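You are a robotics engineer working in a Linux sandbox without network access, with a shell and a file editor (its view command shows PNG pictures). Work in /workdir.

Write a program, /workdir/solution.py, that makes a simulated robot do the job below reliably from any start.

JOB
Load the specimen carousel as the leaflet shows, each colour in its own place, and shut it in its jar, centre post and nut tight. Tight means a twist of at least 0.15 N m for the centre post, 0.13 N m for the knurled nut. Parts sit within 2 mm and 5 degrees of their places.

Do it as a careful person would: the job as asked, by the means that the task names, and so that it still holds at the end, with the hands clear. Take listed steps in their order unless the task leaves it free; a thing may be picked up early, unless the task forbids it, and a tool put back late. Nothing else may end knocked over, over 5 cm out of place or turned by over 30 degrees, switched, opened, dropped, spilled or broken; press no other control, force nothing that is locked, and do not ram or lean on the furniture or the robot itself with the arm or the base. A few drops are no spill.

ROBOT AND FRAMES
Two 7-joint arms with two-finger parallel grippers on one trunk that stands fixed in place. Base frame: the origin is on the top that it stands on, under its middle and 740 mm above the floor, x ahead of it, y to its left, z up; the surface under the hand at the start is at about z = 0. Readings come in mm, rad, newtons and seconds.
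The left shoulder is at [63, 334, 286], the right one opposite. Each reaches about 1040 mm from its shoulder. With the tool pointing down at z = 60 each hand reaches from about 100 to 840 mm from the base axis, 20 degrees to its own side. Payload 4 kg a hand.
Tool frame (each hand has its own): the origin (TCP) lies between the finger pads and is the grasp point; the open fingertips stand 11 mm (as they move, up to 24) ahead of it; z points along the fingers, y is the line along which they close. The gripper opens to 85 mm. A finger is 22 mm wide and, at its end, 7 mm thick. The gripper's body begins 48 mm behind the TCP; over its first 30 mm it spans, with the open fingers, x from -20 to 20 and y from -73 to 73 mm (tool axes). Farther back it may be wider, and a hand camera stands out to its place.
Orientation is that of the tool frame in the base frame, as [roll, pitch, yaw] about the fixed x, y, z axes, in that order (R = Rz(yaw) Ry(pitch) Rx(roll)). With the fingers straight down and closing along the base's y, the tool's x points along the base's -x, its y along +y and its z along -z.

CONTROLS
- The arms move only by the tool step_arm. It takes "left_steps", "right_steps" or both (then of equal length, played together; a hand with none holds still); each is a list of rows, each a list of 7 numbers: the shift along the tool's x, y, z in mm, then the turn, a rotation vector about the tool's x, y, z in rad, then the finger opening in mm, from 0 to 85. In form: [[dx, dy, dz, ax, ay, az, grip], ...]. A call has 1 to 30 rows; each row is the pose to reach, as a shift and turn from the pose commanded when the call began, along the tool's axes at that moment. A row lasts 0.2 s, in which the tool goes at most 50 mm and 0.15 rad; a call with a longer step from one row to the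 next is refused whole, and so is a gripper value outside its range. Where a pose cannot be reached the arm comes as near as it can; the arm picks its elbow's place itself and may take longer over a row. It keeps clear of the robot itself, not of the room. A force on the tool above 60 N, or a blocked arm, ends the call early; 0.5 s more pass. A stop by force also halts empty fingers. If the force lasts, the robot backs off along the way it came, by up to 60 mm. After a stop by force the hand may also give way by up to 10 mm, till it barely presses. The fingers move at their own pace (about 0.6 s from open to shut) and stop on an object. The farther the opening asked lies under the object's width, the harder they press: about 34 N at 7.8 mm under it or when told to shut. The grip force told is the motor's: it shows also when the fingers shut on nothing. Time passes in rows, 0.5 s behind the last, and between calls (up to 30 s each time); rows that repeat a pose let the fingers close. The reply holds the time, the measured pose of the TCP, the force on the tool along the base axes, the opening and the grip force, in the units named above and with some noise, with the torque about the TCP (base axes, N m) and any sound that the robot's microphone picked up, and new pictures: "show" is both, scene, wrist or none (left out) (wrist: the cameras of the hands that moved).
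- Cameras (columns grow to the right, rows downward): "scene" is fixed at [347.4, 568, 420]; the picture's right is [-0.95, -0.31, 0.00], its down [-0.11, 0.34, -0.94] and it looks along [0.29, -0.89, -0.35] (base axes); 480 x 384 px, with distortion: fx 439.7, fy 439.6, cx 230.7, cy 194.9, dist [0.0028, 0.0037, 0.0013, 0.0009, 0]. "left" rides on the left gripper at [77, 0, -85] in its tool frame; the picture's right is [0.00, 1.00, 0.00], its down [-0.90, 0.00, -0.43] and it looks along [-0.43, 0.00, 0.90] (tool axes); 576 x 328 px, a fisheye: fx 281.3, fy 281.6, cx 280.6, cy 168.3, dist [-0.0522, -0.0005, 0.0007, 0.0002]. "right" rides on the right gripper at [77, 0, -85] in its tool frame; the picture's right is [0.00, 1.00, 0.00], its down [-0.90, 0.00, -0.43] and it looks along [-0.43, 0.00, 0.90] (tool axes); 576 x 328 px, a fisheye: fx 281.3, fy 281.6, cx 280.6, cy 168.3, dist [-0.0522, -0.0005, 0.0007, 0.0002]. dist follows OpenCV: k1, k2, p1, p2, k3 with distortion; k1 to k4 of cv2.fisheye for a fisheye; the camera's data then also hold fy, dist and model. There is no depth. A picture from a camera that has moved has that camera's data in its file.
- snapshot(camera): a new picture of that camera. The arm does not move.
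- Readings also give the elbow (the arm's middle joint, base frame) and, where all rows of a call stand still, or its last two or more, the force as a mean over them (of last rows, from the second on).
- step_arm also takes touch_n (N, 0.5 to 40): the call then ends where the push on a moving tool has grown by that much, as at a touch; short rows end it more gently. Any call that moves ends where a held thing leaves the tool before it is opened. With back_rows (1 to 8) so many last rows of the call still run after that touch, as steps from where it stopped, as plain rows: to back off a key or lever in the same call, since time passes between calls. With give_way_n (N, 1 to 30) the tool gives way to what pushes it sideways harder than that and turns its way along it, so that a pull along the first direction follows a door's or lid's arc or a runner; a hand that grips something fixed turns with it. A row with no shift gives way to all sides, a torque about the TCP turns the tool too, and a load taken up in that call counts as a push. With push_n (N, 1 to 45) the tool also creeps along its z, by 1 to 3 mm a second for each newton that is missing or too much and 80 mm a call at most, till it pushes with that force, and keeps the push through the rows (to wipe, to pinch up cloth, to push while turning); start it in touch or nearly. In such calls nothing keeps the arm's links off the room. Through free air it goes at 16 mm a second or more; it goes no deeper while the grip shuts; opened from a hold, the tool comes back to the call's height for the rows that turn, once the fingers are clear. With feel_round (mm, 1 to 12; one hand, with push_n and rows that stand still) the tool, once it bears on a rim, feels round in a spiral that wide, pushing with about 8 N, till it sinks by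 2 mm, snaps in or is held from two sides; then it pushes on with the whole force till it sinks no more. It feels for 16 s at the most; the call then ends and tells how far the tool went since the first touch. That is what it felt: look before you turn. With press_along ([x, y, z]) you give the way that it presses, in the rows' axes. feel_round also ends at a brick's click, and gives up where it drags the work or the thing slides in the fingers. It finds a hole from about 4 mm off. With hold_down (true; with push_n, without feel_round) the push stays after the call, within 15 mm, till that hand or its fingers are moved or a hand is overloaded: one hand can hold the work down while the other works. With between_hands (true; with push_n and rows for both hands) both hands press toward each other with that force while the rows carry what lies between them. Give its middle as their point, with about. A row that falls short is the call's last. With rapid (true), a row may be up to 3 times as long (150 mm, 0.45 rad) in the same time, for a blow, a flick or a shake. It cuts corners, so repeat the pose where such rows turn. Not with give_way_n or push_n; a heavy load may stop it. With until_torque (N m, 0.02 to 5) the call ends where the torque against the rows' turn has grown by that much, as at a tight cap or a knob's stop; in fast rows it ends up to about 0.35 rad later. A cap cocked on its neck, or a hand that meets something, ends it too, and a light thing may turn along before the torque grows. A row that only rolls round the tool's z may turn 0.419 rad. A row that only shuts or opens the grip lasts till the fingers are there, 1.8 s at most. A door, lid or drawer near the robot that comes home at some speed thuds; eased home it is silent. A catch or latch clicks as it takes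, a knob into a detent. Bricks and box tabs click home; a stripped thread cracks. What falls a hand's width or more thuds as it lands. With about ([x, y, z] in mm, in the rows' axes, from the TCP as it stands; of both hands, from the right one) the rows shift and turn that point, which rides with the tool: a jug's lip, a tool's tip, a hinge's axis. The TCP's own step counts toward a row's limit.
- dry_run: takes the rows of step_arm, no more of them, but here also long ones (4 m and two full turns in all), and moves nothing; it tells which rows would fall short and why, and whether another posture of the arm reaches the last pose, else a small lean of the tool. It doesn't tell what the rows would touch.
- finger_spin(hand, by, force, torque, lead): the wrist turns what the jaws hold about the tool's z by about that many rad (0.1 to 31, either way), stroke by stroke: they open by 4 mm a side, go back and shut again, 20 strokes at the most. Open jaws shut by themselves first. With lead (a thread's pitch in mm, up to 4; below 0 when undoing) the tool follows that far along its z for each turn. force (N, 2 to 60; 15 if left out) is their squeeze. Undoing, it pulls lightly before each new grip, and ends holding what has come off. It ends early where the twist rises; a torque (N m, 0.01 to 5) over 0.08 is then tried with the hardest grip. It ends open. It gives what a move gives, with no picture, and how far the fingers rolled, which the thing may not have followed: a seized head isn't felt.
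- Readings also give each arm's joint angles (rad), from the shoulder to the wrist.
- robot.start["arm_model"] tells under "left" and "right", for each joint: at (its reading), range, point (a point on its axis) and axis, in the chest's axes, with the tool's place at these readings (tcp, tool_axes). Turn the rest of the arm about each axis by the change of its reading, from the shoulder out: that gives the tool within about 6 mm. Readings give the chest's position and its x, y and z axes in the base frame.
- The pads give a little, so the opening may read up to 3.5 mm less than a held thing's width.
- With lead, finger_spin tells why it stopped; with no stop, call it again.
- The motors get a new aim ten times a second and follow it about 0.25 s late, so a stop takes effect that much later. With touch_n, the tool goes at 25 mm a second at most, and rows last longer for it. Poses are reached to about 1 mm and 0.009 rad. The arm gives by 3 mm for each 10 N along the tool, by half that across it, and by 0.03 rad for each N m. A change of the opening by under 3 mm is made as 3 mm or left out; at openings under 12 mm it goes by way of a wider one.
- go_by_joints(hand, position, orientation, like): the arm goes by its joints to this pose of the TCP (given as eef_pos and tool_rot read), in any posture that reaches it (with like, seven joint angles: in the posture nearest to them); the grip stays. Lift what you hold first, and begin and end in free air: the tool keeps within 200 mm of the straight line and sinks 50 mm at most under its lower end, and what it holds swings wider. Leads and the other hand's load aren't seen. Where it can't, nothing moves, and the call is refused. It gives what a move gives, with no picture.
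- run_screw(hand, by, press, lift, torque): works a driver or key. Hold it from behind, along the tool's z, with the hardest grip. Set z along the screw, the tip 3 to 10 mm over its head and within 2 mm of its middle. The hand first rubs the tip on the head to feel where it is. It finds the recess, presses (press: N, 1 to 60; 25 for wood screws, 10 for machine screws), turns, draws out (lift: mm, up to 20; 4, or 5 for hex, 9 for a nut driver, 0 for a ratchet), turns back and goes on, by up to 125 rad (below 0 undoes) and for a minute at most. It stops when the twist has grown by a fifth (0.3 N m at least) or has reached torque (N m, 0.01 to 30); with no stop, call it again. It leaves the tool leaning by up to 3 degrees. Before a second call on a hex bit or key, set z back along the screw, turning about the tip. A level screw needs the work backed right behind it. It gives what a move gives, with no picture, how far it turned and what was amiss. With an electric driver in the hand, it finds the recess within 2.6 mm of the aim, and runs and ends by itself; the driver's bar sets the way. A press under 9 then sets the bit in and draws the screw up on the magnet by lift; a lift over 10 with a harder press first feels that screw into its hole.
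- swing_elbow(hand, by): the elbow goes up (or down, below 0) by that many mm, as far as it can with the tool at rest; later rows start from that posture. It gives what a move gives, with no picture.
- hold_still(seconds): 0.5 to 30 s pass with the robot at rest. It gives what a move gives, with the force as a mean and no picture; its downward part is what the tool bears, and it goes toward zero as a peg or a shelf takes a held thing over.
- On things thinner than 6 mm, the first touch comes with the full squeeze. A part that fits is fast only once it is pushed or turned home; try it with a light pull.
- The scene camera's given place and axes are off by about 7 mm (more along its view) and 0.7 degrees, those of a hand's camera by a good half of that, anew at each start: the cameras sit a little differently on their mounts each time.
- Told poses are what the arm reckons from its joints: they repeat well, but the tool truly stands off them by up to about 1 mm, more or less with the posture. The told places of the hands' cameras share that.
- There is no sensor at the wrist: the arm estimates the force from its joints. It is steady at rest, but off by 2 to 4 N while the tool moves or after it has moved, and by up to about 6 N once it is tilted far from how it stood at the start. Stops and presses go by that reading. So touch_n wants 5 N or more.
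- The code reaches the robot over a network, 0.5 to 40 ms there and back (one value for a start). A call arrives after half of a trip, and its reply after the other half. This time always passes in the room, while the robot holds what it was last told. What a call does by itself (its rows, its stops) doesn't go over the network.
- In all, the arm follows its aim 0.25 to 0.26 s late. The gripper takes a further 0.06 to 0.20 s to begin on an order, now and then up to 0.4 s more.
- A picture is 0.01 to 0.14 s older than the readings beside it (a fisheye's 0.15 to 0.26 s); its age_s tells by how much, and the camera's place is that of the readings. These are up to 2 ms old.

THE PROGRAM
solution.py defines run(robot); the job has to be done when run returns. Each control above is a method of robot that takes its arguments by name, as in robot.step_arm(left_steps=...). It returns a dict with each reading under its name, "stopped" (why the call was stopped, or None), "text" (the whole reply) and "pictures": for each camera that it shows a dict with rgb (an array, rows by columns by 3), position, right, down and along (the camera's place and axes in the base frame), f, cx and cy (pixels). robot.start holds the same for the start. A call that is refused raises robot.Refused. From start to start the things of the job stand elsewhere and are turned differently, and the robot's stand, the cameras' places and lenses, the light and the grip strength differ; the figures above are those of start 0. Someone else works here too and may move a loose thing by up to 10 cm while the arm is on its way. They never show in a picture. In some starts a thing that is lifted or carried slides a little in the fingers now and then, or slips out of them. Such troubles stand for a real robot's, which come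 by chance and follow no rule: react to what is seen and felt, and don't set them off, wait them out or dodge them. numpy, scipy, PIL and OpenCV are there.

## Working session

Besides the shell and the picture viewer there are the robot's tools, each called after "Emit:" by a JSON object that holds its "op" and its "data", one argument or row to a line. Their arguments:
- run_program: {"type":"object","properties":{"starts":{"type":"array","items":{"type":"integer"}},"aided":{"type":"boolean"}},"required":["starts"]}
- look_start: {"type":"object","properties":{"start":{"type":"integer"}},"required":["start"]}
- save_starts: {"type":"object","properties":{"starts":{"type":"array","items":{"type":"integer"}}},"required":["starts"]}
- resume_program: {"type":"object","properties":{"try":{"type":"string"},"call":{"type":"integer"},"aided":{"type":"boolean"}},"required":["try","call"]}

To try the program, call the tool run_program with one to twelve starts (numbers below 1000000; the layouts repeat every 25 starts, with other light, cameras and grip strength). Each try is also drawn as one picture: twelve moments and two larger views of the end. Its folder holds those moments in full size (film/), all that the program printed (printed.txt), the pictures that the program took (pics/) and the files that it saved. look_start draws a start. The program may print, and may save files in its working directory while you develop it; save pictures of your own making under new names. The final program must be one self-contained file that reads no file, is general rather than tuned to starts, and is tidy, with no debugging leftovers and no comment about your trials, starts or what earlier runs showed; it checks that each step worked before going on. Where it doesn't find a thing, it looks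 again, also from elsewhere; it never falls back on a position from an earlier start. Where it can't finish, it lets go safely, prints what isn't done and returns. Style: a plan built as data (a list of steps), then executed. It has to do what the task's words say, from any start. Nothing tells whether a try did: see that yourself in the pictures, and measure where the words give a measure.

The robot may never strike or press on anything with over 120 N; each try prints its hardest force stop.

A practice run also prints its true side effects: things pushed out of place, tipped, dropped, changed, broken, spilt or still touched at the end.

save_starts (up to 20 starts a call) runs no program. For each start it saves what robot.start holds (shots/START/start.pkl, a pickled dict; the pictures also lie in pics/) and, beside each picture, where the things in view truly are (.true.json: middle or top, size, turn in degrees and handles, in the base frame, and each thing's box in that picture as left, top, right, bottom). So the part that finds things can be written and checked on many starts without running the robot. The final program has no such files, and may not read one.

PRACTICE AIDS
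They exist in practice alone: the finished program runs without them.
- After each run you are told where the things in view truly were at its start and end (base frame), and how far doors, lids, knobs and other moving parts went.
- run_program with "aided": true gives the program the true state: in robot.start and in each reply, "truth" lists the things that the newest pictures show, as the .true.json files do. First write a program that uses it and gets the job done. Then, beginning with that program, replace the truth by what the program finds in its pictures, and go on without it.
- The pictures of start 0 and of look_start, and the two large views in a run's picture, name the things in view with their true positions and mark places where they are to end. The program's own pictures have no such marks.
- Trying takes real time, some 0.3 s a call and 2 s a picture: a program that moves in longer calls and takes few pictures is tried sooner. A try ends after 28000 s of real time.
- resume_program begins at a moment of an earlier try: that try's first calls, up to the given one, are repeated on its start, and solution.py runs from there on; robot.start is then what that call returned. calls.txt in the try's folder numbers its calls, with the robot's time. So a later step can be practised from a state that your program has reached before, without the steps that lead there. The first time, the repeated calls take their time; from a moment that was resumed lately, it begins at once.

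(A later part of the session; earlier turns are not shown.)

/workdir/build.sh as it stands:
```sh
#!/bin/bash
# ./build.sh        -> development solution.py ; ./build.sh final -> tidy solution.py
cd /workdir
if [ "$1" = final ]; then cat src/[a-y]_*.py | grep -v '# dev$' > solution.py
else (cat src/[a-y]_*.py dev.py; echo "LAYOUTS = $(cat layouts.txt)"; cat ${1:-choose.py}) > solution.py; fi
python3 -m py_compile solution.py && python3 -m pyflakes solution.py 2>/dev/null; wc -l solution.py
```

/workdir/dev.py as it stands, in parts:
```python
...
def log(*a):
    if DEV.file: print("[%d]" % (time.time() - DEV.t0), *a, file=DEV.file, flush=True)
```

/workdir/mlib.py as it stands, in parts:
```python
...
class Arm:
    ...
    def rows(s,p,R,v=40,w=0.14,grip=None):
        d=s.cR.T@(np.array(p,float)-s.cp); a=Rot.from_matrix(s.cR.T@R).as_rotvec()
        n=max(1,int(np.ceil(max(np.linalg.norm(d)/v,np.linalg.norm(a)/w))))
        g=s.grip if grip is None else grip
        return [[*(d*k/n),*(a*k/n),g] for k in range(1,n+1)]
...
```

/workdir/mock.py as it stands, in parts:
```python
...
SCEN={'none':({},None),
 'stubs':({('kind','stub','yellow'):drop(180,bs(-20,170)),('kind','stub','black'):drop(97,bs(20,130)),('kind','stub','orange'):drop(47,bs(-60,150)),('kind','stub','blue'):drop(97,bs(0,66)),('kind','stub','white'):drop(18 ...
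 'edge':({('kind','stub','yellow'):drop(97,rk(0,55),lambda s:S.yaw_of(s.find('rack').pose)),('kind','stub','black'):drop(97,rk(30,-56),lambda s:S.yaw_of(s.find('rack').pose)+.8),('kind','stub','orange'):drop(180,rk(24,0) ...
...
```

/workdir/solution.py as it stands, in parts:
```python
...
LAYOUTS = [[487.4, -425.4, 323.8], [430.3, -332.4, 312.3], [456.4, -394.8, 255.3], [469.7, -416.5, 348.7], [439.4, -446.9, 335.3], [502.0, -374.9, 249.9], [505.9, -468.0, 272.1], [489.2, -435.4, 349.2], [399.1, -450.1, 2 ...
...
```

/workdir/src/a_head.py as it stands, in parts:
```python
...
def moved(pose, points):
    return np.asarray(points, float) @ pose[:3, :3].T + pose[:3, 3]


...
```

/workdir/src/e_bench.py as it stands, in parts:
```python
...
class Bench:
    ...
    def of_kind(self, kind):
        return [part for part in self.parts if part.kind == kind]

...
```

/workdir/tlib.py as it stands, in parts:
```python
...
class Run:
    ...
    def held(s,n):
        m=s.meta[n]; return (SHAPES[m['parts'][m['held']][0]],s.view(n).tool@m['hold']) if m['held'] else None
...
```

```bash
cd /workdir; grep -v "^\[[0-9]*\]   #" /tmp/mock/stubs/log.txt | grep -v "spot \|seems" | awk '/STEP put the blue/{f=1} f' | head -n 24 | cut -c1-200; echo; grep -v "^\[[0-9]*\]   #" /tmp/mock/stubs/log.txt | grep -v "spot \|seems" | awk '/STEP put the yellow/{f=1} f' | head -n 26 | cut -c1-150;  echo; grep -v "^\[[0-9]*\]   #" /tmp/mock/moves/log.txt | grep -v "spot " | awk '/left plate/{f=1} f' | head -n 14 | cut -c1-200
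```

```text
[111] === STEP put the blue stub in its place
[111] grasp blue stub [511.55 -26.42  37.96   0.6    0.  ] width 18.0 opening 30.0
[111] measure blue stub shift [ 0.   -0.08  0.  ] share 0.92 paint 1.00
[111] TROUBLE the blue stub slipped out of the fingers
[111] === STEP put the blue stub in its place
[119] close [('0.30', array([ 549., -277.,   30.]), '-0.13'), ('0.24', array([ 549., -280.,   30.]), '-0.12'), ('0.22', array([ 549., -282.,   30.]), '-1.00'), ('0.15', array([ 549., -280.,   30.]), '
[142] close [('0.19', array([ 508., -410.,   30.]), '-1.00'), ('0.16', array([ 507., -410.,   30.]), '-1.00'), ('0.16', array([ 513., -414.,   30.]), '-1.00'), ('0.15', array([ 494., -402.,   30.]), '
[144] close [('0.14', array([ 731., -234.,    0.]), '-1.00'), ('0.05', array([ 755., -254.,    0.]), '-1.00'), ('0.00', array([ 742., -243.,    0.]), '-1.00'), ('0.00', array([ 751., -253.,   -0.]), '
[160] close [('0.26', array([ 587., -328.,   30.]), '-1.00'), ('0.17', array([ 611., -305.,   30.]), '-1.00'), ('0.16', array([ 626., -318.,   30.]), '-1.00'), ('0.15', array([ 584., -289.,   30.]), '
[166] close [('0.17', array([ 584., -327.,   30.]), '-1.00'), ('0.17', array([ 584., -327.,   30.]), '-1.00'), ('0.16', array([ 600., -300.,   30.]), '-1.00'), ('0.16', array([ 619., -311.,   30.]), '
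[220] close [('0.19', array([ 592., -435.,   30.]), '-1.00'), ('0.18', array([ 595., -422.,   30.]), '-1.00'), ('0.15', array([ 583., -428.,   30.]), '-1.00'), ('0.14', array([ 611., -408.,   30.]), '
[244] close [('0.11', array([ 542., -300.,   30.]), '-1.00'), ('0.00', array([ 548., -298.,   30.]), '-0.13'), ('0.00', array([ 540., -307.,   30.]), '0.68'), ('0.00', array([ 548., -299.,   30.]), '-
[247] close [('0.22', array([ 540., -273.,   30.]), '-1.00'), ('0.19', array([ 528., -263.,    0.]), '-1.00'), ('0.11', array([ 542., -299.,   30.]), '-1.00'), ('0.10', array([ 540., -257.,    0.]), '
[256] close [('0.12', array([ 516., -267.,    0.]), '-1.00'), ('0.10', array([ 469., -300.,    0.]), '-1.00'), ('0.09', array([ 503., -274.,    0.]), '-1.00'), ('0.09', array([ 493., -282.,    0.]), '
[259] close [('0.16', array([ 508., -410.,   30.]), '-1.00'), ('0.14', array([ 486., -387.,   30.]), '-1.00'), ('0.14', array([ 500., -403.,   30.]), '-1.00'), ('0.12', array([ 536., -426.,   30.]), '
[274] close [('0.18', array([ 605., -300.,   30.]), '-1.00'), ('0.16', array([ 616., -278.,    0.]), '-1.00'), ('0.15', array([ 614., -310.,   30.]), '-1.00'), ('0.15', array([ 600., -296.,   30.]), '
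[280] close [('0.20', array([ 589., -327.,   30.]), '-1.00'), ('0.20', array([ 589., -327.,   30.]), '-1.00'), ('0.14', array([ 619., -310.,   30.]), '-1.00'), ('0.14', array([ 611., -304.,   30.]), '
[335] TROUBLE the blue stub is nowhere to be seen
[335] === STEP take the hand away

[17] === STEP put the yellow stub in its place
[18] grasp yellow stub [487.39  15.13  37.96   0.69   0.  ] width 18.0 opening 30.0
[18] measure yellow stub shift [ 0.18 -0.13  0.  ] share 0.92 paint 1.00
[18] TROUBLE the yellow stub slipped out of the fingers
[18] === STEP put the yellow stub in its place
[26] close [('0.66', array([ 537., -187.,    0.]), '-1.00'), ('0.66', array([ 537., -187.,    0.]), '-1.00'), ('0.08', array([ 528., -165.,    0.]), '
[26] grasp yellow stub [ 545.76 -184.26   28.16    0.3    -0.31] width 18.0 opening 30.0
[26] measure yellow stub shift [-0.13 -0.02  0.  ] share 0.96 paint 1.00
[26] aside yellow stub [ 541.76 -188.78   22.84    0.66    1.05] rest 1.69
[27] lower yellow stub [-0.06 -0.02 -0.04] comp [-0.03  0.02]
[36] close [('0.99', array([ 557., -177.,   -0.]), '-0.13'), ('0.98', array([ 557., -177.,   -0.]), '-0.13'), ('0.34', array([ 557., -177.,   -0.]), '
[36] grasp yellow stub [ 560.17 -174.48   28.39    0.66    0.1 ] width 18.0 opening 30.0
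[36] measure yellow stub shift [-0.01 -0.05  0.  ] share 0.94 paint 1.00
[54] aside yellow stub [ 545.41 -185.88   23.55    0.66    0.99] rest 0.82
[54] lower yellow stub [-0.01 -0.02 -0.15] comp [0.01 0.01]
[63] close [('0.94', array([ 555., -178.,    0.]), '0.68'), ('0.94', array([ 555., -178.,    0.]), '0.68'), ('0.93', array([ 555., -178.,    0.]), '0.
[63] grasp yellow stub [ 555.17 -178.44   26.79    0.67    0.  ] width 18.0 opening 30.0
[63] measure yellow stub shift [-0.    0.06  0.  ] share 0.90 paint 1.00
[65] aside yellow stub [ 553.81 -179.44   26.8     1.7     0.  ] rest 0.82
[66] lower yellow stub [-0.01 -0.06  0.  ] comp [ 0.01 -0.03]
[74] close [('0.92', array([ 554., -179.,   -0.]), '0.68'), ('0.92', array([ 554., -179.,   -0.]), '0.68'), ('0.92', array([ 554., -179.,   -0.]), '0.
[74] grasp yellow stub [ 552.37 -167.65   29.82   -1.45    0.84] width 18.0 opening 30.0
[74] measure yellow stub shift [ 0.1  -0.17  0.  ] share 0.93 paint 1.00
[75] hold yellow stub [-8.01  0.   25.56] shift [-0.1  -0.05  0.  ] 0.99 free [-0.17 -0.06 -0.02] [-0.   -0.63  0.  ] 0.99
[75] carousel [ 557.04 -356.96   -0.03] 45.8 shift [ 0.01  0.03 -0.  ] share 0.97
[75] hole [-1.44 -0.21  0.  ]

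[18] left plate [ 2.07 -0.3   0.  ] share 0.10
[18] carousel [ 649.95 -275.24    0.73] 74.1 shift [-0.11 -0.25  0.73] share 0.81
[18] TROUBLE the plate doesn't show in its place
[18] === STEP put the plate in its place
[20] seems plate 0.10 [ 657.71 -245.49   20.73] 1.00
[20] seems plate 0.09 [ 749.14 -264.3     0.  ] 1.00
[20] seems plate 0.00 [ 651.18 -283.48   20.73] 1.00
[22] seems plate 0.11 [ 734.68 -554.03   52.  ] 1.00
[22] seems plate 0.11 [ 741.98 -550.24   52.  ] 1.00
[22] seems plate 0.10 [ 724.   -539.68   52.  ] 1.00
[22] seems plate 0.10 [ 661.78 -248.08   20.73] 1.00
[22] seems plate 0.07 [ 750.26 -261.55    0.  ] 1.00
[24] seems plate 0.12 [ 669.4  -249.52   20.73] 1.00
[24] seems plate 0.11 [ 706.32 -319.55   15.73] 1.00
```

```bash
cd /workdir; pkill -f mock.py; cat > choose.py <<'E'
VARIANT = 0
def arm_drops(s, job, names, seed):
    rng = np.random.default_rng(seed); real = s.robot; names = set(names)
    class Dropper:
        def __getattr__(self, name): return getattr(real, name)
        def step_arm(self, **kw):
            h = job.hand; rows = kw.get("right_steps")
            if rows and h.held and h.held.name in names and len(rows) > 6 and "touch_n" not in kw:
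                names.discard(h.held.name); k = int(rng.integers(1, min(8, len(rows) - 3) if rng.random() < .6 else len(rows) - 3))
                if h.held.kind in ("plate", "lid"): k = 1
                for r in rows[k:k + 2]: r[6] = h.held_width + 7
                log("DROP", h.held.name, "row", k, "of", len(rows), moved(h.arm.aim, rows[k][:3]))
            return real.step_arm(**kw)
    s.robot = Dropper()
def choose(s, job, plan):
    if np.linalg.norm(np.array(LAYOUTS[s.layout]) - s.start["right_eef_pos"]) > 1: return plan
    of = lambda *kinds: [st for st in plan if not st.arguments or st.arguments[0].kind in kinds]
    rng = np.random.default_rng(s.layout + SEED); name = lambda kind, n: list(rng.choice([p.name for p in job.bench.of_kind(kind)], n, replace=False))
    mode = MODES.get(s.layout)
    if mode == "stubs": arm_drops(s, job, name("stub", 5), s.layout + SEED); return of("plate", "stub")
    if mode == "parts": arm_drops(s, job, name("post", 1) + name("mount", 2) + name("collar", 2), s.layout + SEED); return of("plate", "post", "mount", "collar")
    if mode == "rings": arm_drops(s, job, name("mount", 3) + name("collar", 3), s.layout + SEED); return of("plate", "mount", "collar")
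    if mode == "top": arm_drops(s, job, ["plate", "lid", "knurled nut"], s.layout + SEED); return of("plate", "post", "lid", "nut")
    return plan
SEED = 0
MODES = {17: "stubs", 18: "stubs", 19: "stubs", 20: "stubs", 21: "parts", 22: "rings", 23: "top", 24: "rings"}
E
./build.sh choose.py; sed -i 's/drop(97,bs(0,66))/drop(97,bs(0,-66))/' mock.py; timeout 500 python3 -u mock.py 7 none | cut -c1-200 | tail -n 5
```

```text
1712 solution.py
The carousel is loaded and shut in its jar.
calls 193 time 745
plate 0.0; centre post 0.0; black mount 0.1; red mount 0.0; green mount 0.1; black mount's collar 0.1; red mount's collar 0.1; green mount's collar 0.0; yellow stub 1.2; black stub 1.2; orange stub 1.
real 35
```

Emit:
{"op": "run_program", "data": {
  "starts": [413,414,415,416,17,18,19,20,21,22,23,24]
}}

```text
start 413: the program ran to its end; ended at 856 s after 215 calls; force stops 0; side effects: none; picture: runs/013_start413/film.png
truly, at the start (base frame, mm): jar base middle [570.0, -380.0, 28.0], turned 146.0 degrees; carousel plate middle [350.0, -147.0, 12.0], turned 155.0 degrees; small mount middle [852.0, -366.0, 10.0], turned 97.0 degrees; grounding collar middle [945.0, -434.0, 5.0], turned 95.0 degrees; small mount middle [718.0, -274.0, 10.0], turned 157.0 degrees; grounding collar middle [761.0, -301.0, 5.0], turned 140.0 degrees; small mount middle [866.0, -501.0, 10.0], turned 139.0 degrees; grounding collar middle [742.0, -213.0, 5.0], turned 161.0 degrees; pin stub middle [494.0, -82.0, 13.0], turned 132.0 degrees; pin stub middle [530.0, -50.0, 13.0], turned 132.0 degrees; pin stub middle [430.0, -11.0, 13.0], turned 132.0 degrees; pin stub middle [465.0, 21.0, 13.0], turned 132.0 degrees; pin stub middle [595.0, -121.0, 13.0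], turned 132.0 degrees; pin stub middle [527.0, -118.0, 13.0], turned 132.0 degrees; pin stub middle [498.0, -15.0, 13.0], turned 132.0 degrees; pin stub middle [462.0, -47.0, 13.0], turned 132.0 degrees
truly, at the end (base frame, mm): jar base middle [570.0, -380.0, 28.0], turned 145.0 degrees; carousel plate middle [570.0, -380.0, 32.0], turned 145.0 degrees; small mount middle [550.0, -408.0, 33.0], turned 131.0 degrees; grounding collar middle [550.0, -408.0, 39.0], turned 134.0 degrees; small mount middle [604.0, -383.0, 33.0], turned 146.0 degrees; grounding collar middle [604.0, -384.0, 39.0], turned 132.0 degrees; small mount middle [556.0, -349.0, 33.0], turned 139.0 degrees; grounding collar middle [556.0, -349.0, 39.0], turned 109.0 degrees; pin stub middle [532.0, -434.0, 31.0], turned 152.0 degrees; pin stub middle [507.0, -401.0, 31.0], turned 92.0 degrees; pin stub middle [507.0, -361.0, 31.0], turned 88.0 degrees; pin stub middle [530.0, -327.0, 31.0], turned 62.0 degrees; pin stub middle [569.0, -314.0, 31.0], turned 152.0 degrees; pin stub middle [608.0, -326.0, 31.0], turned 101.0 degrees; pin stub middle [632.0, -358.0, 31.0], turned 135.0 degrees; pin stub middle [633.0, -400.0, 31.0], turned 80.0 degrees
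put the red stub in its place: the red stub slipped out of the fingers
The carousel is loaded and shut in its jar.

start 414: the program ran to its end; ended at 766 s after 193 calls; force stops 0; side effects: none; picture: runs/013_start414/film.png
truly, at the start (base frame, mm): jar base middle [576.0, -322.0, 28.0], turned 135.0 degrees; carousel plate middle [324.0, -134.0, 12.0], turned 167.0 degrees; small mount middle [736.0, -391.0, 10.0], turned 126.0 degrees; grounding collar middle [930.0, -473.0, 5.0], turned 146.0 degrees; small mount middle [655.0, -431.0, 10.0], turned 109.0 degrees; grounding collar middle [877.0, -350.0, 5.0], turned 154.0 degrees; small mount middle [902.0, -429.0, 10.0], turned 128.0 degrees; grounding collar middle [788.0, -271.0, 5.0], turned 118.0 degrees; pin stub middle [466.0, -40.0, 13.0], turned 133.0 degrees; pin stub middle [501.0, -7.0, 13.0], turned 133.0 degrees; pin stub middle [400.0, 30.0, 13.0], turned 133.0 degrees; pin stub middle [435.0, 63.0, 13.0], turned 133.0 degrees; pin stub middle [566.0, -78.0, 13.0], turned 133.0 degrees; pin stub middle [499.0, -75.0, 13.0], turned 133.0 degrees; pin stub middle [468.0, 28.0, 13.0], turned 133.0 degrees; pin stub middle [433.0, -5.0, 13.0], turned 133.0 degrees
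truly, at the end (base frame, mm): jar base middle [576.0, -322.0, 28.0], turned 135.0 degrees; carousel plate middle [575.0, -322.0, 32.0], turned 135.0 degrees; small mount middle [552.0, -346.0, 33.0], turned 173.0 degrees; grounding collar middle [609.0, -330.0, 39.0], turned 156.0 degrees; small mount middle [609.0, -331.0, 33.0], turned 124.0 degrees; grounding collar middle [552.0, -346.0, 39.0], turned 174.0 degrees; small mount middle [567.0, -289.0, 33.0], turned 90.0 degrees; grounding collar middle [567.0, -289.0, 39.0], turned 67.0 degrees; pin stub middle [529.0, -369.0, 31.0], turned 133.0 degrees; pin stub middle [511.0, -332.0, 31.0], turned 97.0 degrees; pin stub middle [516.0, -291.0, 31.0], turned 91.0 degrees; pin stub middle [546.0, -263.0, 31.0], turned 44.0 degrees; pin stub middle [586.0, -257.0, 31.0], turned 134.0 degrees; pin stub middle [623.0, -275.0, 31.0], turned 108.0 degrees; pin stub middle [640.0, -311.0, 31.0], turned 93.0 degrees; pin stub middle [634.0, -351.0, 31.0], turned 60.0 degrees
The carousel is loaded and shut in its jar.

start 415: the program ran to its end; ended at 775 s after 199 calls; force stops 0; side effects: none; picture: runs/013_start415/film.png
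truly, at the start (base frame, mm): jar base middle [538.0, -351.0, 28.0], turned 128.0 degrees; carousel plate middle [330.0, -151.0, 12.0], turned 131.0 degrees; small mount middle [843.0, -398.0, 10.0], turned 129.0 degrees; grounding collar middle [921.0, -479.0, 5.0], turned 115.0 degrees; small mount middle [693.0, -402.0, 10.0], turned 152.0 degrees; grounding collar middle [865.0, -347.0, 5.0], turned 155.0 degrees; small mount middle [918.0, -398.0, 10.0], turned 128.0 degrees; grounding collar middle [757.0, -277.0, 5.0], turned 140.0 degrees; pin stub middle [439.0, -39.0, 13.0], turned 115.0 degrees; pin stub middle [482.0, -18.0, 13.0], turned 115.0 degrees; pin stub middle [398.0, 48.0, 13.0], turned 115.0 degrees; pin stub middle [441.0, 68.0, 13.0], turned 115.0 degrees; pin stub middle [523.0, -105.0, 13.0], turned 115.0 degrees; pin stub middle [459.0, -82.0, 13.0], turned 115.0 degrees; pin stub middle [462.0, 25.0, 13.0], turned 115.0 degrees; pin stub middle [418.0, 4.0, 13.0], turned 115.0 degrees
truly, at the end (base frame, mm): jar base middle [538.0, -351.0, 28.0], turned 128.0 degrees; carousel plate middle [537.0, -351.0, 32.0], turned 128.0 degrees; small mount middle [510.0, -372.0, 33.0], turned 150.0 degrees; grounding collar middle [570.0, -363.0, 39.0], turned 122.0 degrees; small mount middle [569.0, -364.0, 33.0], turned 155.0 degrees; grounding collar middle [511.0, -372.0, 39.0], turned 172.0 degrees; small mount middle [533.0, -318.0, 33.0], turned 74.0 degrees; grounding collar middle [533.0, -318.0, 39.0], turned 77.0 degrees; pin stub middle [485.0, -391.0, 31.0], turned 111.0 degrees; pin stub middle [471.0, -353.0, 31.0], turned 75.0 degrees; pin stub middle [483.0, -314.0, 31.0], turned 69.0 degrees; pin stub middle [515.0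, -288.0, 31.0], turned 26.0 degrees; pin stub middle [556.0, -287.0, 31.0], turned 114.0 degrees; pin stub middle [590.0, -310.0, 31.0], turned 85.0 degrees; pin stub middle [604.0, -349.0, 31.0], turned 71.0 degrees; pin stub middle [592.0, -388.0, 31.0], turned 36.0 degrees
put the lid in its place: the lid slipped out of the fingers
The carousel is loaded and shut in its jar.

start 416: the program ran to its end; ended at 793 s after 206 calls; force stops 0; side effects: none; picture: runs/013_start416/film.png
truly, at the start (base frame, mm): jar base middle [586.0, -350.0, 28.0], turned 140.0 degrees; carousel plate middle [319.0, -130.0, 12.0], turned 160.0 degrees; small mount middle [825.0, -423.0, 10.0], turned 147.0 degrees; grounding collar middle [941.0, -411.0, 5.0], turned 125.0 degrees; small mount middle [778.0, -275.0, 10.0], turned 132.0 degrees; grounding collar middle [861.0, -364.0, 5.0], turned 151.0 degrees; small mount middle [872.0, -457.0, 10.0], turned 160.0 degrees; grounding collar middle [817.0, -319.0, 5.0], turned 135.0 degrees; pin stub middle [533.0, -80.0, 13.0], turned 142.0 degrees; pin stub middle [562.0, -42.0, 13.0], turned 142.0 degrees; pin stub middle [456.0, -21.0, 13.0], turned 142.0 degrees; pin stub middle [486.0, 17.0, 13.0], turned 142.0 degrees; pin stub middle [638.0, -100.0, 13.0], turned 142.0 degrees; pin stub middle [571.0, -109.0, 13.0], turned 142.0 degrees; pin stub middle [524.0, -12.0, 13.0], turned 142.0 degrees; pin stub middle [494.0, -50.0, 13.0], turned 142.0 degrees
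truly, at the end (base frame, mm): jar base middle [586.0, -350.0, 28.0], turned 140.0 degrees; carousel plate middle [586.0, -350.0, 32.0], turned 141.0 degrees; small mount middle [565.0, -377.0, 33.0], turned -142.0 degrees; grounding collar middle [565.0, -377.0, 39.0], turned 156.0 degrees; small mount middle [620.0, -356.0, 33.0], turned 125.0 degrees; grounding collar middle [620.0, -355.0, 39.0], turned 151.0 degrees; small mount middle [574.0, -318.0, 33.0], turned 165.0 degrees; grounding collar middle [574.0, -318.0, 39.0], turned 96.0 degrees; pin stub middle [544.0, -401.0, 31.0], turned 157.0 degrees; pin stub middle [522.0, -367.0, 31.0], turned 108.0 degrees; pin stub middle [524.0, -326.0, 31.0], turned 105.0 degrees; pin stub middle [551.0, -295.0, 31.0], turned 67.0 degrees; pin stub middle [590.0, -284.0, 31.0], turned 157.0 degrees; pin stub middle [628.0, -300.0, 31.0], turned 123.0 degrees; pin stub middle [650.0, -334.0, 31.0], turned 118.0 degrees; pin stub middle [648.0, -374.0, 31.0], turned 85.0 degrees
The carousel is loaded and shut in its jar.

start 17: the program ran to its end; ended at 700 s after 199 calls; force stops 0; side effects: none; picture: runs/013_start17/film.png
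truly, at the start (base frame, mm): jar base middle [582.0, -377.0, 28.0], turned 144.0 degrees; carousel plate middle [368.0, -176.0, 12.0], turned 157.0 degrees; small mount middle [822.0, -286.0, 10.0], turned 148.0 degrees; grounding collar middle [942.0, -460.0, 5.0], turned 128.0 degrees; small mount middle [703.0, -292.0, 10.0], turned 139.0 degrees; grounding collar middle [863.0, -354.0, 5.0], turned 127.0 degrees; small mount middle [911.0, -423.0, 10.0], turned 137.0 degrees; grounding collar middle [754.0, -239.0, 5.0], turned 123.0 degrees; pin stub middle [498.0, -68.0, 13.0], turned 140.0 degrees; pin stub middle [529.0, -31.0, 13.0], turned 140.0 degrees; pin stub middle [424.0, -6.0, 13.0], turned 140.0 degrees; pin stub middle [455.0, 31.0, 13.0], turned 140.0 degrees; pin stub middle [602.0, -93.0, 13.0], turned 140.0 degrees; pin stub middle [534.0, -99.0, 13.0], turned 140.0 degrees; pin stub middle [492.0, 0.0, 13.0], turned 140.0 degrees; pin stub middle [461.0, -37.0, 13.0], turned 140.0 degrees
truly, at the end (base frame, mm): jar base middle [539.0, -320.0, 28.0], turned 149.0 degrees; carousel plate middle [539.0, -321.0, 32.0], turned 149.0 degrees; small mount middle [822.0, -286.0, 10.0], turned 148.0 degrees; grounding collar middle [942.0, -460.0, 5.0], turned 128.0 degrees; small mount middle [703.0, -292.0, 10.0], turned 139.0 degrees; grounding collar middle [863.0, -354.0, 5.0], turned 127.0 degrees; small mount middle [911.0, -423.0, 10.0], turned 137.0 degrees; grounding collar middle [754.0, -239.0, 5.0], turned 123.0 degrees; pin stub middle [498.0, -68.0, 13.0], turned 140.0 degrees; pin stub middle [529.0, -31.0, 13.0], turned 140.0 degrees; pin stub middle [424.0, -6.0, 13.0], turned 140.0 degrees; pin stub middle [455.0, 31.0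, 13.0], turned 140.0 degrees; pin stub middle [587.0, -121.0, 20.0], turned 137.0 degrees; pin stub middle [534.0, -99.0, 13.0], turned 140.0 degrees; pin stub middle [492.0, 0.0, 13.0], turned 140.0 degrees; pin stub middle [461.0, -37.0, 13.0], turned 140.0 degrees
find the parts: the base's red ring doesn't show clearly
put the yellow stub in its place: the yellow stub slipped out of the fingers
put the yellow stub in its place: the yellow stub is nowhere to be seen
Not done: put the yellow stub in its place; put the black stub in its place; put the orange stub in its place; put the blue stub in its place; put the white stub in its place; put the red stub in its place; put the teal stub in its place; put the pink stub in its place; put the green stub in its place; put the purple stub in its place

start 18: the program ran to its end; ended at 414 s after 144 calls; force stops 0; side effects: manifold leaflet was pushed out of place; picture: runs/013_start18/film.png
truly, at the start (base frame, mm): jar base middle [528.0, -326.0, 28.0], turned 131.0 degrees; carousel plate middle [349.0, -160.0, 12.0], turned 170.0 degrees; small mount middle [839.0, -417.0, 10.0], turned 138.0 degrees; grounding collar middle [904.0, -425.0, 5.0], turned 120.0 degrees; small mount middle [742.0, -338.0, 10.0], turned 136.0 degrees; grounding collar middle [860.0, -365.0, 5.0], turned 112.0 degrees; small mount middle [862.0, -551.0, 10.0], turned 150.0 degrees; grounding collar middle [794.0, -302.0, 5.0], turned 108.0 degrees; pin stub middle [509.0, -39.0, 13.0], turned 132.0 degrees; pin stub middle [544.0, -6.0, 13.0], turned 132.0 degrees; pin stub middle [444.0, 32.0, 13.0], turned 132.0 degrees; pin stub middle [479.0, 65.0, 13.0], turned 132.0 degrees; pin stub middle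 [609.0, -77.0, 13.0], turned 132.0 degrees; pin stub middle [541.0, -74.0, 13.0], turned 132.0 degrees; pin stub middle [512.0, 29.0, 13.0], turned 132.0 degrees; pin stub middle [476.0, -3.0, 13.0], turned 132.0 degrees
truly, at the end (base frame, mm): jar base middle [528.0, -326.0, 28.0], turned 131.0 degrees; carousel plate middle [528.0, -325.0, 32.0], turned 131.0 degrees; small mount middle [839.0, -417.0, 10.0], turned 138.0 degrees; grounding collar middle [904.0, -425.0, 5.0], turned 120.0 degrees; small mount middle [742.0, -338.0, 10.0], turned 136.0 degrees; grounding collar middle [860.0, -365.0, 5.0], turned 112.0 degrees; small mount middle [862.0, -551.0, 10.0], turned 150.0 degrees; grounding collar middle [794.0, -302.0, 5.0], turned 108.0 degrees; pin stub middle [508.0, -39.0, 13.0], turned 132.0 degrees; pin stub middle [544.0, -7.0, 13.0], turned 132.0 degrees; pin stub middle [443.0, 32.0, 13.0], turned 132.0 degrees; pin stub middle [489.0, 16.0, 21.0], turned -96.0 degrees; pin stub middle [543.0, -262.0, 31.0], turned 115.0 degrees; pin stub middle [541.0, -74.0, 13.0], turned 132.0 degrees; pin stub middle [511.0, 29.0, 13.0], turned 132.0 degrees; pin stub middle [476.0, -4.0, 13.0], turned 132.0 degrees
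put the black stub in its place: the black stub slipped out of the fingers
put the black stub in its place: the fingers didn't get hold of the black stub
put the black stub in its place: the fingers didn't get hold of the black stub
put the black stub in its place: the fingers didn't get hold of the black stub
put the black stub in its place: the arm didn't get where it was sent (None)
put the black stub in its place: the arm didn't get where it was sent (stopped in row 14 (right hand): the arm was blocked (upper arm on something outside); the commanded pose is now the measured one)
put the black stub in its place: the arm didn't get where it was sent (stopped in row 7 (right hand): the arm was blocked (upper arm on something outside); the commanded pose is now the measured one)
put the black stub in its place: the arm didn't get where it was sent (stopped in row 8 (right hand): the arm was blocked (upper arm on something outside); the commanded pose is now the measured one)
Not done: put the black stub in its place; put the orange stub in its place; put the blue stub in its place; put the white stub in its place; put the red stub in its place; put the teal stub in its place; put the pink stub in its place; put the green stub in its place; put the purple stub in its place

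start 19: the program ran to its end; ended at 1216 s after 400 calls; force stops 0; side effects: none; picture: runs/013_start19/film.png
truly, at the start (base frame, mm): jar base middle [572.0, -380.0, 28.0], turned 127.0 degrees; carousel plate middle [379.0, -192.0, 12.0], turned 164.0 degrees; small mount middle [810.0, -400.0, 10.0], turned 119.0 degrees; grounding collar middle [904.0, -529.0, 5.0], turned 146.0 degrees; small mount middle [708.0, -288.0, 10.0], turned 135.0 degrees; grounding collar middle [871.0, -337.0, 5.0], turned 138.0 degrees; small mount middle [869.0, -483.0, 10.0], turned 127.0 degrees; grounding collar middle [785.0, -302.0, 5.0], turned 145.0 degrees; pin stub middle [484.0, -60.0, 13.0], turned 127.0 degrees; pin stub middle [522.0, -31.0, 13.0], turned 127.0 degrees; pin stub middle [426.0, 17.0, 13.0], turned 127.0 degrees; pin stub middle [464.0, 46.0, 13.0], turned 127.0 degrees; pin stub middle [580.0, -107.0, 13.0], turned 127.0 degrees; pin stub middle [513.0, -98.0, 13.0], turned 127.0 degrees; pin stub middle [493.0, 8.0, 13.0], turned 127.0 degrees; pin stub middle [455.0, -21.0, 13.0], turned 127.0 degrees
truly, at the end (base frame, mm): jar base middle [572.0, -380.0, 28.0], turned 128.0 degrees; carousel plate middle [572.0, -380.0, 32.0], turned 129.0 degrees; small mount middle [810.0, -400.0, 10.0], turned 119.0 degrees; grounding collar middle [904.0, -529.0, 5.0], turned 146.0 degrees; small mount middle [708.0, -288.0, 10.0], turned 135.0 degrees; grounding collar middle [871.0, -337.0, 5.0], turned 138.0 degrees; small mount middle [869.0, -483.0, 10.0], turned 127.0 degrees; grounding collar middle [785.0, -302.0, 5.0], turned 145.0 degrees; pin stub middle [521.0, -421.0, 31.0], turned 83.0 degrees; pin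 stub middle [506.0, -383.0, 31.0], turned 161.0 degrees; pin stub middle [517.0, -344.0, 31.0], turned -98.0 degrees; pin stub middle [548.0, -318.0, 31.0], turned 86.0 degrees; pin stub middle [589.0, -317.0, 31.0], turned 105.0 degrees; pin stub middle [623.0, -339.0, 31.0], turned -109.0 degrees; pin stub middle [638.0, -377.0, 31.0], turned 121.0 degrees; pin stub middle [627.0, -416.0, 31.0], turned 4.0 degrees
put the orange stub in its place: the orange stub slipped out of the fingers
put the blue stub in its place: the blue stub slipped out of the fingers
put the pink stub in its place: the pink stub slipped out of the fingers
put the green stub in its place: the green stub slipped out of the fingers
put the green stub in its place: the arm didn't get where it was sent (stopped in row 11 (right hand): the arm was blocked (upper arm on something outside); the commanded pose is now the measured one)
put the green stub in its place: the arm didn't get where it was sent (stopped in row 6 (right hand): the arm was blocked (forearm on something outside); the commanded pose is now the measured one)
put the green stub in its place: the arm didn't get where it was sent (stopped in row 12 (right hand): the arm was blocked (upper arm on something outside); the commanded pose is now the measured one)
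put the green stub in its place: the arm didn't get where it was sent (stopped in row 13 (right hand): the arm was blocked (upper arm on something outside); the commanded pose is now the measured one)
put the green stub in its place: the arm didn't get where it was sent (stopped in row 12 (right hand): the arm was blocked (upper arm on something outside); the commanded pose is now the measured one)
put the purple stub in its place: the purple stub slipped out of the fingers
The carousel is loaded and shut in its jar.

start 20: the program ran to its end; ended at 1195 s after 355 calls; force stops 0; side effects: none; picture: runs/013_start20/film.png
truly, at the start (base frame, mm): jar base middle [571.0, -375.0, 28.0], turned 148.0 degrees; carousel plate middle [319.0, -117.0, 12.0], turned 160.0 degrees; small mount middle [802.0, -315.0, 10.0], turned 142.0 degrees; grounding collar middle [947.0, -419.0, 5.0], turned 157.0 degrees; small mount middle [751.0, -350.0, 10.0], turned 118.0 degrees; grounding collar middle [878.0, -378.0, 5.0], turned 149.0 degrees; small mount middle [892.0, -445.0, 10.0], turned 130.0 degrees; grounding collar middle [796.0, -250.0, 5.0], turned 128.0 degrees; pin stub middle [541.0, -71.0, 13.0], turned 134.0 degrees; pin stub middle [575.0, -37.0, 13.0], turned 134.0 degrees; pin stub middle [474.0, -2.0, 13.0], turned 134.0 degrees; pin stub middle [508.0, 32.0, 13.0], turned 134.0 degrees; pin stub middle [642.0, -106.0, 13.0], turned 134.0 degrees; pin stub middle [574.0, -105.0, 13.0], turned 134.0 degrees; pin stub middle [542.0, -3.0, 13.0], turned 134.0 degrees; pin stub middle [507.0, -36.0, 13.0], turned 134.0 degrees
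truly, at the end (base frame, mm): jar base middle [571.0, -375.0, 28.0], turned 148.0 degrees; carousel plate middle [570.0, -374.0, 32.0], turned 148.0 degrees; small mount middle [802.0, -315.0, 10.0], turned 142.0 degrees; grounding collar middle [947.0, -419.0, 5.0], turned 157.0 degrees; small mount middle [751.0, -350.0, 10.0], turned 118.0 degrees; grounding collar middle [878.0, -378.0, 5.0], turned 149.0 degrees; small mount middle [892.0, -445.0, 10.0], turned 130.0 degrees; grounding collar middle [796.0, -250.0, 5.0], turned 128.0 degrees; pin stub middle [540.0, -71.0, 13.0], turned 134.0 degrees; pin stub middle [575.0, -38.0, 13.0], turned 134.0 degrees; pin stub middle [485.0, -110.0, 9.0], turned -122.0 degrees; pin stub middle [528.0, -324.0, 31.0], turned 16.0 degrees; pin stub middle [565.0, -309.0, 31.0], turned 116.0 degrees; pin stub middle [574.0, -105.0, 13.0], turned 134.0 degrees; pin stub middle [541.0, -3.0, 13.0], turned 134.0 degrees; pin stub middle [507.0, -37.0, 13.0], turned 135.0 degrees
find the parts: the stubs that were found don't stand as the rack's holes do
put the black stub in its place: the black stub slipped out of the fingers
put the orange stub in its place: the orange stub slipped out of the fingers
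put the orange stub in its place: the arm didn't get where it was sent (None)
put the orange stub in its place: the arm didn't get where it was sent (None)
put the orange stub in its place: the arm didn't get where it was sent (None)
put the orange stub in its place: the arm didn't get where it was sent (None)
put the orange stub in its place: the arm didn't get where it was sent (None)
put the orange stub in its place: the arm didn't get where it was sent (None)
put the orange stub in its place: the arm didn't get where it was sent (None)
Not done: put the orange stub in its place; put the blue stub in its place; put the white stub in its place; put the red stub in its place; put the teal stub in its place; put the pink stub in its place; put the green stub in its place; put the purple stub in its place

start 21: the program ran to its end; ended at 1794 s after 602 calls; force stops 0; side effects: manifold leaflet was pushed out of place; picture: runs/013_start21/film.png
truly, at the start (base frame, mm): jar base middle [556.0, -365.0, 28.0], turned 134.0 degrees; carousel plate middle [318.0, -123.0, 12.0], turned 160.0 degrees; small mount middle [850.0, -317.0, 10.0], turned 146.0 degrees; grounding collar middle [911.0, -482.0, 5.0], turned 169.0 degrees; small mount middle [706.0, -400.0, 10.0], turned 125.0 degrees; grounding collar middle [865.0, -375.0, 5.0], turned 162.0 degrees; small mount middle [923.0, -391.0, 10.0], turned 131.0 degrees; grounding collar middle [794.0, -278.0, 5.0], turned 160.0 degrees; pin stub middle [525.0, -63.0, 13.0], turned 131.0 degrees; pin stub middle [561.0, -32.0, 13.0], turned 131.0 degrees; pin stub middle [462.0, 9.0, 13.0], turned 131.0 degrees; pin stub middle [498.0, 41.0, 13.0], turned 131.0 degrees; pin stub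 middle [625.0, -104.0, 13.0], turned 131.0 degrees; pin stub middle [557.0, -99.0, 13.0], turned 131.0 degrees; pin stub middle [530.0, 5.0, 13.0], turned 131.0 degrees; pin stub middle [494.0, -27.0, 13.0], turned 131.0 degrees
truly, at the end (base frame, mm): jar base middle [556.0, -365.0, 28.0], turned 134.0 degrees; carousel plate middle [556.0, -365.0, 32.0], turned 134.0 degrees; small mount middle [850.0, -317.0, 10.0], turned 146.0 degrees; grounding collar middle [911.0, -482.0, 5.0], turned 169.0 degrees; small mount middle [706.0, -400.0, 10.0], turned 125.0 degrees; grounding collar middle [865.0, -375.0, 5.0], turned 162.0 degrees; small mount middle [857.0, -382.0, 20.0], turned 132.0 degrees; grounding collar middle [794.0, -278.0, 5.0], turned 160.0 degrees; pin stub middle [525.0, -63.0, 13.0], turned 131.0 degrees; pin stub middle [561.0, -32.0, 13.0], turned 131.0 degrees; pin stub middle [462.0, 9.0, 13.0], turned 131.0 degrees; pin stub middle [498.0, 41.0, 13.0], turned 131.0 degrees; pin stub middle [625.0, -104.0, 13.0], turned 131.0 degrees; pin stub middle [557.0, -99.0, 13.0], turned 131.0 degrees; pin stub middle [530.0, 5.0, 13.0], turned 131.0 degrees; pin stub middle [494.0, -27.0, 13.0], turned 131.0 degrees
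screw the centre post tight: the centre post slipped out of the fingers
put the black mount in its place: the black mount slipped out of the fingers
put the black mount in its place: the arm didn't get where it was sent (None)
put the black mount in its place: the arm didn't get where it was sent (None)
put the black mount in its place: the arm didn't get where it was sent (None)
put the black mount in its place: the arm didn't get where it was sent (stopped in row 8 (right hand): the arm was blocked (upper arm on something outside); the commanded pose is now the measured one)
put the black mount in its place: the arm didn't get where it was sent (stopped in row 8 (right hand): the arm was blocked (upper arm on something outside); the commanded pose is now the measured one)
put the black mount in its place: the arm didn't get where it was sent (stopped in row 9 (right hand): the arm was blocked (upper arm on something outside); the commanded pose is now the measured one)
put the black mount in its place: the arm didn't get where it was sent (stopped in row 5 (right hand): the arm was blocked (upper arm on something outside); the commanded pose is now the measured one)
Not done: put the black mount in its place; put the red mount in its place; put the green mount in its place; put the black mount's collar in its place; put the red mount's collar in its place; put the green mount's collar in its place

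start 22: the program ran to its end; ended at 481 s after 191 calls; force stops 0; side effects: manifold leaflet is still touched; picture: runs/013_start22/film.png
truly, at the start (base frame, mm): jar base middle [558.0, -361.0, 28.0], turned 135.0 degrees; carousel plate middle [311.0, -133.0, 12.0], turned 150.0 degrees; small mount middle [693.0, -442.0, 10.0], turned 107.0 degrees; grounding collar middle [921.0, -400.0, 5.0], turned 154.0 degrees; small mount middle [741.0, -401.0, 10.0], turned 152.0 degrees; grounding collar middle [788.0, -269.0, 5.0], turned 157.0 degrees; small mount middle [782.0, -344.0, 10.0], turned 104.0 degrees; grounding collar middle [674.0, -295.0, 5.0], turned 130.0 degrees; pin stub middle [512.0, -64.0, 13.0], turned 125.0 degrees; pin stub middle [552.0, -36.0, 13.0], turned 125.0 degrees; pin stub middle [457.0, 15.0, 13.0], turned 125.0 degrees; pin stub middle [496.0, 43.0, 13.0], turned 125.0 degrees; pin stub middle [607.0, -114.0, 13.0], turned 125.0 degrees; pin stub middle [540.0, -103.0, 13.0], turned 125.0 degrees; pin stub middle [524.0, 3.0, 13.0], turned 125.0 degrees; pin stub middle [485.0, -24.0, 13.0], turned 125.0 degrees
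truly, at the end (base frame, mm): jar base middle [558.0, -361.0, 28.0], turned 135.0 degrees; carousel plate middle [558.0, -360.0, 32.0], turned 135.0 degrees; small mount middle [535.0, -385.0, 33.0], turned 144.0 degrees; grounding collar middle [921.0, -400.0, 5.0], turned 154.0 degrees; small mount middle [592.0, -369.0, 33.0], turned 135.0 degrees; grounding collar middle [550.0, -327.0, 39.0], turned 129.0 degrees; small mount middle [550.0, -327.0, 33.0], turned 112.0 degrees; grounding collar middle [648.0, -315.0, 14.0], turned 135.0 degrees; pin stub middle [512.0, -64.0, 13.0], turned 125.0 degrees; pin stub middle [552.0, -36.0, 13.0], turned 125.0 degrees; pin stub middle [457.0, 15.0, 13.0], turned 125.0 degrees; pin stub middle [496.0, 43.0, 13.0], turned 125.0 degrees; pin stub middle [607.0, -114.0, 13.0], turned 125.0 degrees; pin stub middle [540.0, -103.0, 13.0], turned 125.0 degrees; pin stub middle [524.0, 3.0, 13.0], turned 125.0 degrees; pin stub middle [485.0, -24.0, 13.0], turned 125.0 degrees
put the black mount in its place: the black mount slipped out of the fingers
put the red mount in its place: the red mount slipped out of the fingers
put the green mount in its place: the green mount slipped out of the fingers
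put the black mount's collar in its place: the black mount's collar slipped out of the fingers
put the red mount's collar in its place: the red mount's collar slipped out of the fingers
put the red mount's collar in its place: the arm didn't get where it was sent (stopped in row 11 (right hand): the arm was blocked (upper arm on something outside); the commanded pose is now the measured one)
put the red mount's collar in its place: the arm didn't get where it was sent (stopped in row 6 (right hand): the arm was blocked (hand on something outside); the commanded pose is now the measured one)
put the red mount's collar in its place: the arm didn't get where it was sent (stopped in row 5 (right hand): the arm was blocked (upper arm on something outside); the commanded pose is now the measured one)
put the red mount's collar in its place: the arm didn't get where it was sent (stopped in row 2 (right hand): the arm was blocked (upper arm on something outside); the commanded pose is now the measured one)
put the red mount's collar in its place: the arm didn't get where it was sent (stopped in row 1 (right hand): the arm was blocked (upper arm on something outside); the commanded pose is now the measured one)
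put the red mount's collar in its place: the arm didn't get where it was sent (stopped in row 1 (right hand): the arm was blocked (upper arm on something outside); the commanded pose is now the measured one)
put the red mount's collar in its place: row 1 steps farther than a row can; nothing moved
take the hand away: row 1 steps farther than a row can; nothing moved
take the hand away: row 1 steps farther than a row can; nothing moved
take the hand away: row 1 steps farther than a row can; nothing moved
take the hand away: row 1 steps farther than a row can; nothing moved
take the hand away: row 1 steps farther than a row can; nothing moved
take the hand away: row 1 steps farther than a row can; nothing moved
take the hand away: row 1 steps farther than a row can; nothing moved
take the hand away: row 1 steps farther than a row can; nothing moved
Not done: put the red mount's collar in its place; put the green mount's collar in its place

start 23: the program ran to its end; ended at 678 s after 232 calls; force stops 0; side effects: manifold leaflet was pushed out of place; picture: runs/013_start23/film.png
truly, at the start (base frame, mm): jar base middle [564.0, -360.0, 28.0], turned 120.0 degrees; carousel plate middle [347.0, -132.0, 12.0], turned 138.0 degrees; small mount middle [842.0, -391.0, 10.0], turned 146.0 degrees; grounding collar middle [933.0, -401.0, 5.0], turned 156.0 degrees; small mount middle [770.0, -309.0, 10.0], turned 125.0 degrees; grounding collar middle [902.0, -359.0, 5.0], turned 138.0 degrees; small mount middle [885.0, -495.0, 10.0], turned 117.0 degrees; grounding collar middle [750.0, -242.0, 5.0], turned 152.0 degrees; pin stub middle [511.0, -60.0, 13.0], turned 135.0 degrees; pin stub middle [545.0, -26.0, 13.0], turned 135.0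 degrees; pin stub middle [443.0, 8.0, 13.0], turned 135.0 degrees; pin stub middle [477.0, 42.0, 13.0], turned 135.0 degrees; pin stub middle [613.0, -93.0, 13.0], turned 135.0 degrees; pin stub middle [545.0, -93.0, 13.0], turned 135.0 degrees; pin stub middle [511.0, 8.0, 13.0], turned 135.0 degrees; pin stub middle [477.0, -26.0, 13.0], turned 135.0 degrees
truly, at the end (base frame, mm): jar base middle [564.0, -360.0, 28.0], turned 120.0 degrees; carousel plate middle [564.0, -360.0, 32.0], turned 120.0 degrees; small mount middle [842.0, -391.0, 10.0], turned 146.0 degrees; grounding collar middle [933.0, -401.0, 5.0], turned 156.0 degrees; small mount middle [770.0, -309.0, 10.0], turned 125.0 degrees; grounding collar middle [902.0, -359.0, 5.0], turned 138.0 degrees; small mount middle [885.0, -495.0, 10.0], turned 117.0 degrees; grounding collar middle [750.0, -242.0, 5.0], turned 152.0 degrees; pin stub middle [511.0, -60.0, 13.0], turned 135.0 degrees; pin stub middle [545.0, -26.0, 13.0], turned 135.0 degrees; pin stub middle [443.0, 8.0, 13.0], turned 135.0 degrees; pin stub middle [477.0, 42.0, 13.0], turned 135.0 degrees; pin stub middle [613.0, -93.0, 13.0], turned 135.0 degrees; pin stub middle [545.0, -93.0, 13.0], turned 135.0 degrees; pin stub middle [511.0, 8.0, 13.0], turned 135.0 degrees; pin stub middle [477.0, -26.0, 13.0], turned 135.0 degrees
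put the plate in its place: the plate slipped out of the fingers
put the lid in its place: the lid slipped out of the fingers
put the lid in its place: the arm didn't get where it was sent (stopped in row 20 (right hand): the arm was blocked (upper arm on something outside); the commanded pose is now the measured one)
put the lid in its place: the arm didn't get where it was sent (None)
put the lid in its place: the arm didn't get where it was sent (None)
put the lid in its place: the arm didn't get where it was sent (None)
put the lid in its place: the arm didn't get where it was sent (None)
put the lid in its place: the arm didn't get where it was sent (None)
put the lid in its place: the arm didn't get where it was sent (None)
take the hand away: the arm didn't get where it was sent (None)
take the hand away: the arm didn't get where it was sent (None)
take the hand away: the arm didn't get where it was sent (None)
take the hand away: the arm didn't get where it was sent (None)
take the hand away: the arm didn't get where it was sent (None)
take the hand away: the arm didn't get where it was sent (None)
take the hand away: the arm didn't get where it was sent (None)
take the hand away: the arm didn't get where it was sent (None)
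Not done: put the lid in its place; screw the knurled nut tight

start 24: the program ran to its end; ended at 386 s after 154 calls; force stops 0; side effects: none; picture: runs/013_start24/film.png
truly, at the start (base frame, mm): jar base middle [561.0, -356.0, 28.0], turned 128.0 degrees; carousel plate middle [305.0, -151.0, 12.0], turned 131.0 degrees; small mount middle [801.0, -404.0, 10.0], turned 133.0 degrees; grounding collar middle [904.0, -541.0, 5.0], turned 117.0 degrees; small mount middle [780.0, -249.0, 10.0], turned 150.0 degrees; grounding collar middle [754.0, -300.0, 5.0], turned 114.0 degrees; small mount middle [907.0, -400.0, 10.0], turned 116.0 degrees; grounding collar middle [858.0, -368.0, 5.0], turned 122.0 degrees; pin stub middle [473.0, -72.0, 13.0], turned 132.0 degrees; pin stub middle [509.0, -40.0, 13.0], turned 132.0 degrees; pin stub middle [409.0, -1.0, 13.0], turned 132.0 degrees; pin stub middle [445.0, 31.0, 13.0], turned 132.0 degrees; pin stub middle [573.0, -112.0, 13.0], turned 132.0 degrees; pin stub middle [506.0, -108.0, 13.0], turned 132.0 degrees; pin stub middle [477.0, -5.0, 13.0], turned 132.0 degrees; pin stub middle [441.0, -37.0, 13.0], turned 132.0 degrees
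truly, at the end (base frame, mm): jar base middle [561.0, -356.0, 28.0], turned 128.0 degrees; carousel plate middle [560.0, -356.0, 32.0], turned 127.0 degrees; small mount middle [534.0, -377.0, 33.0], turned 111.0 degrees; grounding collar middle [591.0, -368.0, 39.0], turned 99.0 degrees; small mount middle [592.0, -369.0, 33.0], turned 126.0 degrees; grounding collar middle [556.0, -322.0, 39.0], turned 39.0 degrees; small mount middle [556.0, -322.0, 33.0], turned 12.0 degrees; grounding collar middle [534.0, -377.0, 39.0], turned 132.0 degrees; pin stub middle [473.0, -72.0, 13.0], turned 132.0 degrees; pin stub middle [509.0, -40.0, 13.0], turned 132.0 degrees; pin stub middle [409.0, -1.0, 13.0], turned 132.0 degrees; pin stub middle [445.0, 31.0, 13.0], turned 132.0 degrees; pin stub middle [573.0, -112.0, 13.0], turned 132.0 degrees; pin stub middle [506.0, -108.0, 13.0], turned 132.0 degrees; pin stub middle [477.0, -5.0, 13.0], turned 132.0 degrees; pin stub middle [441.0, -37.0, 13.0], turned 132.0 degrees
put the black mount in its place: the black mount slipped out of the fingers
put the red mount in its place: the red mount slipped out of the fingers
put the green mount in its place: the green mount slipped out of the fingers
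put the black mount's collar in its place: the black mount's collar slipped out of the fingers
put the red mount's collar in its place: the red mount's collar slipped out of the fingers
put the green mount's collar in its place: the green mount's collar slipped out of the fingers
The carousel is loaded and shut in its jar.
```

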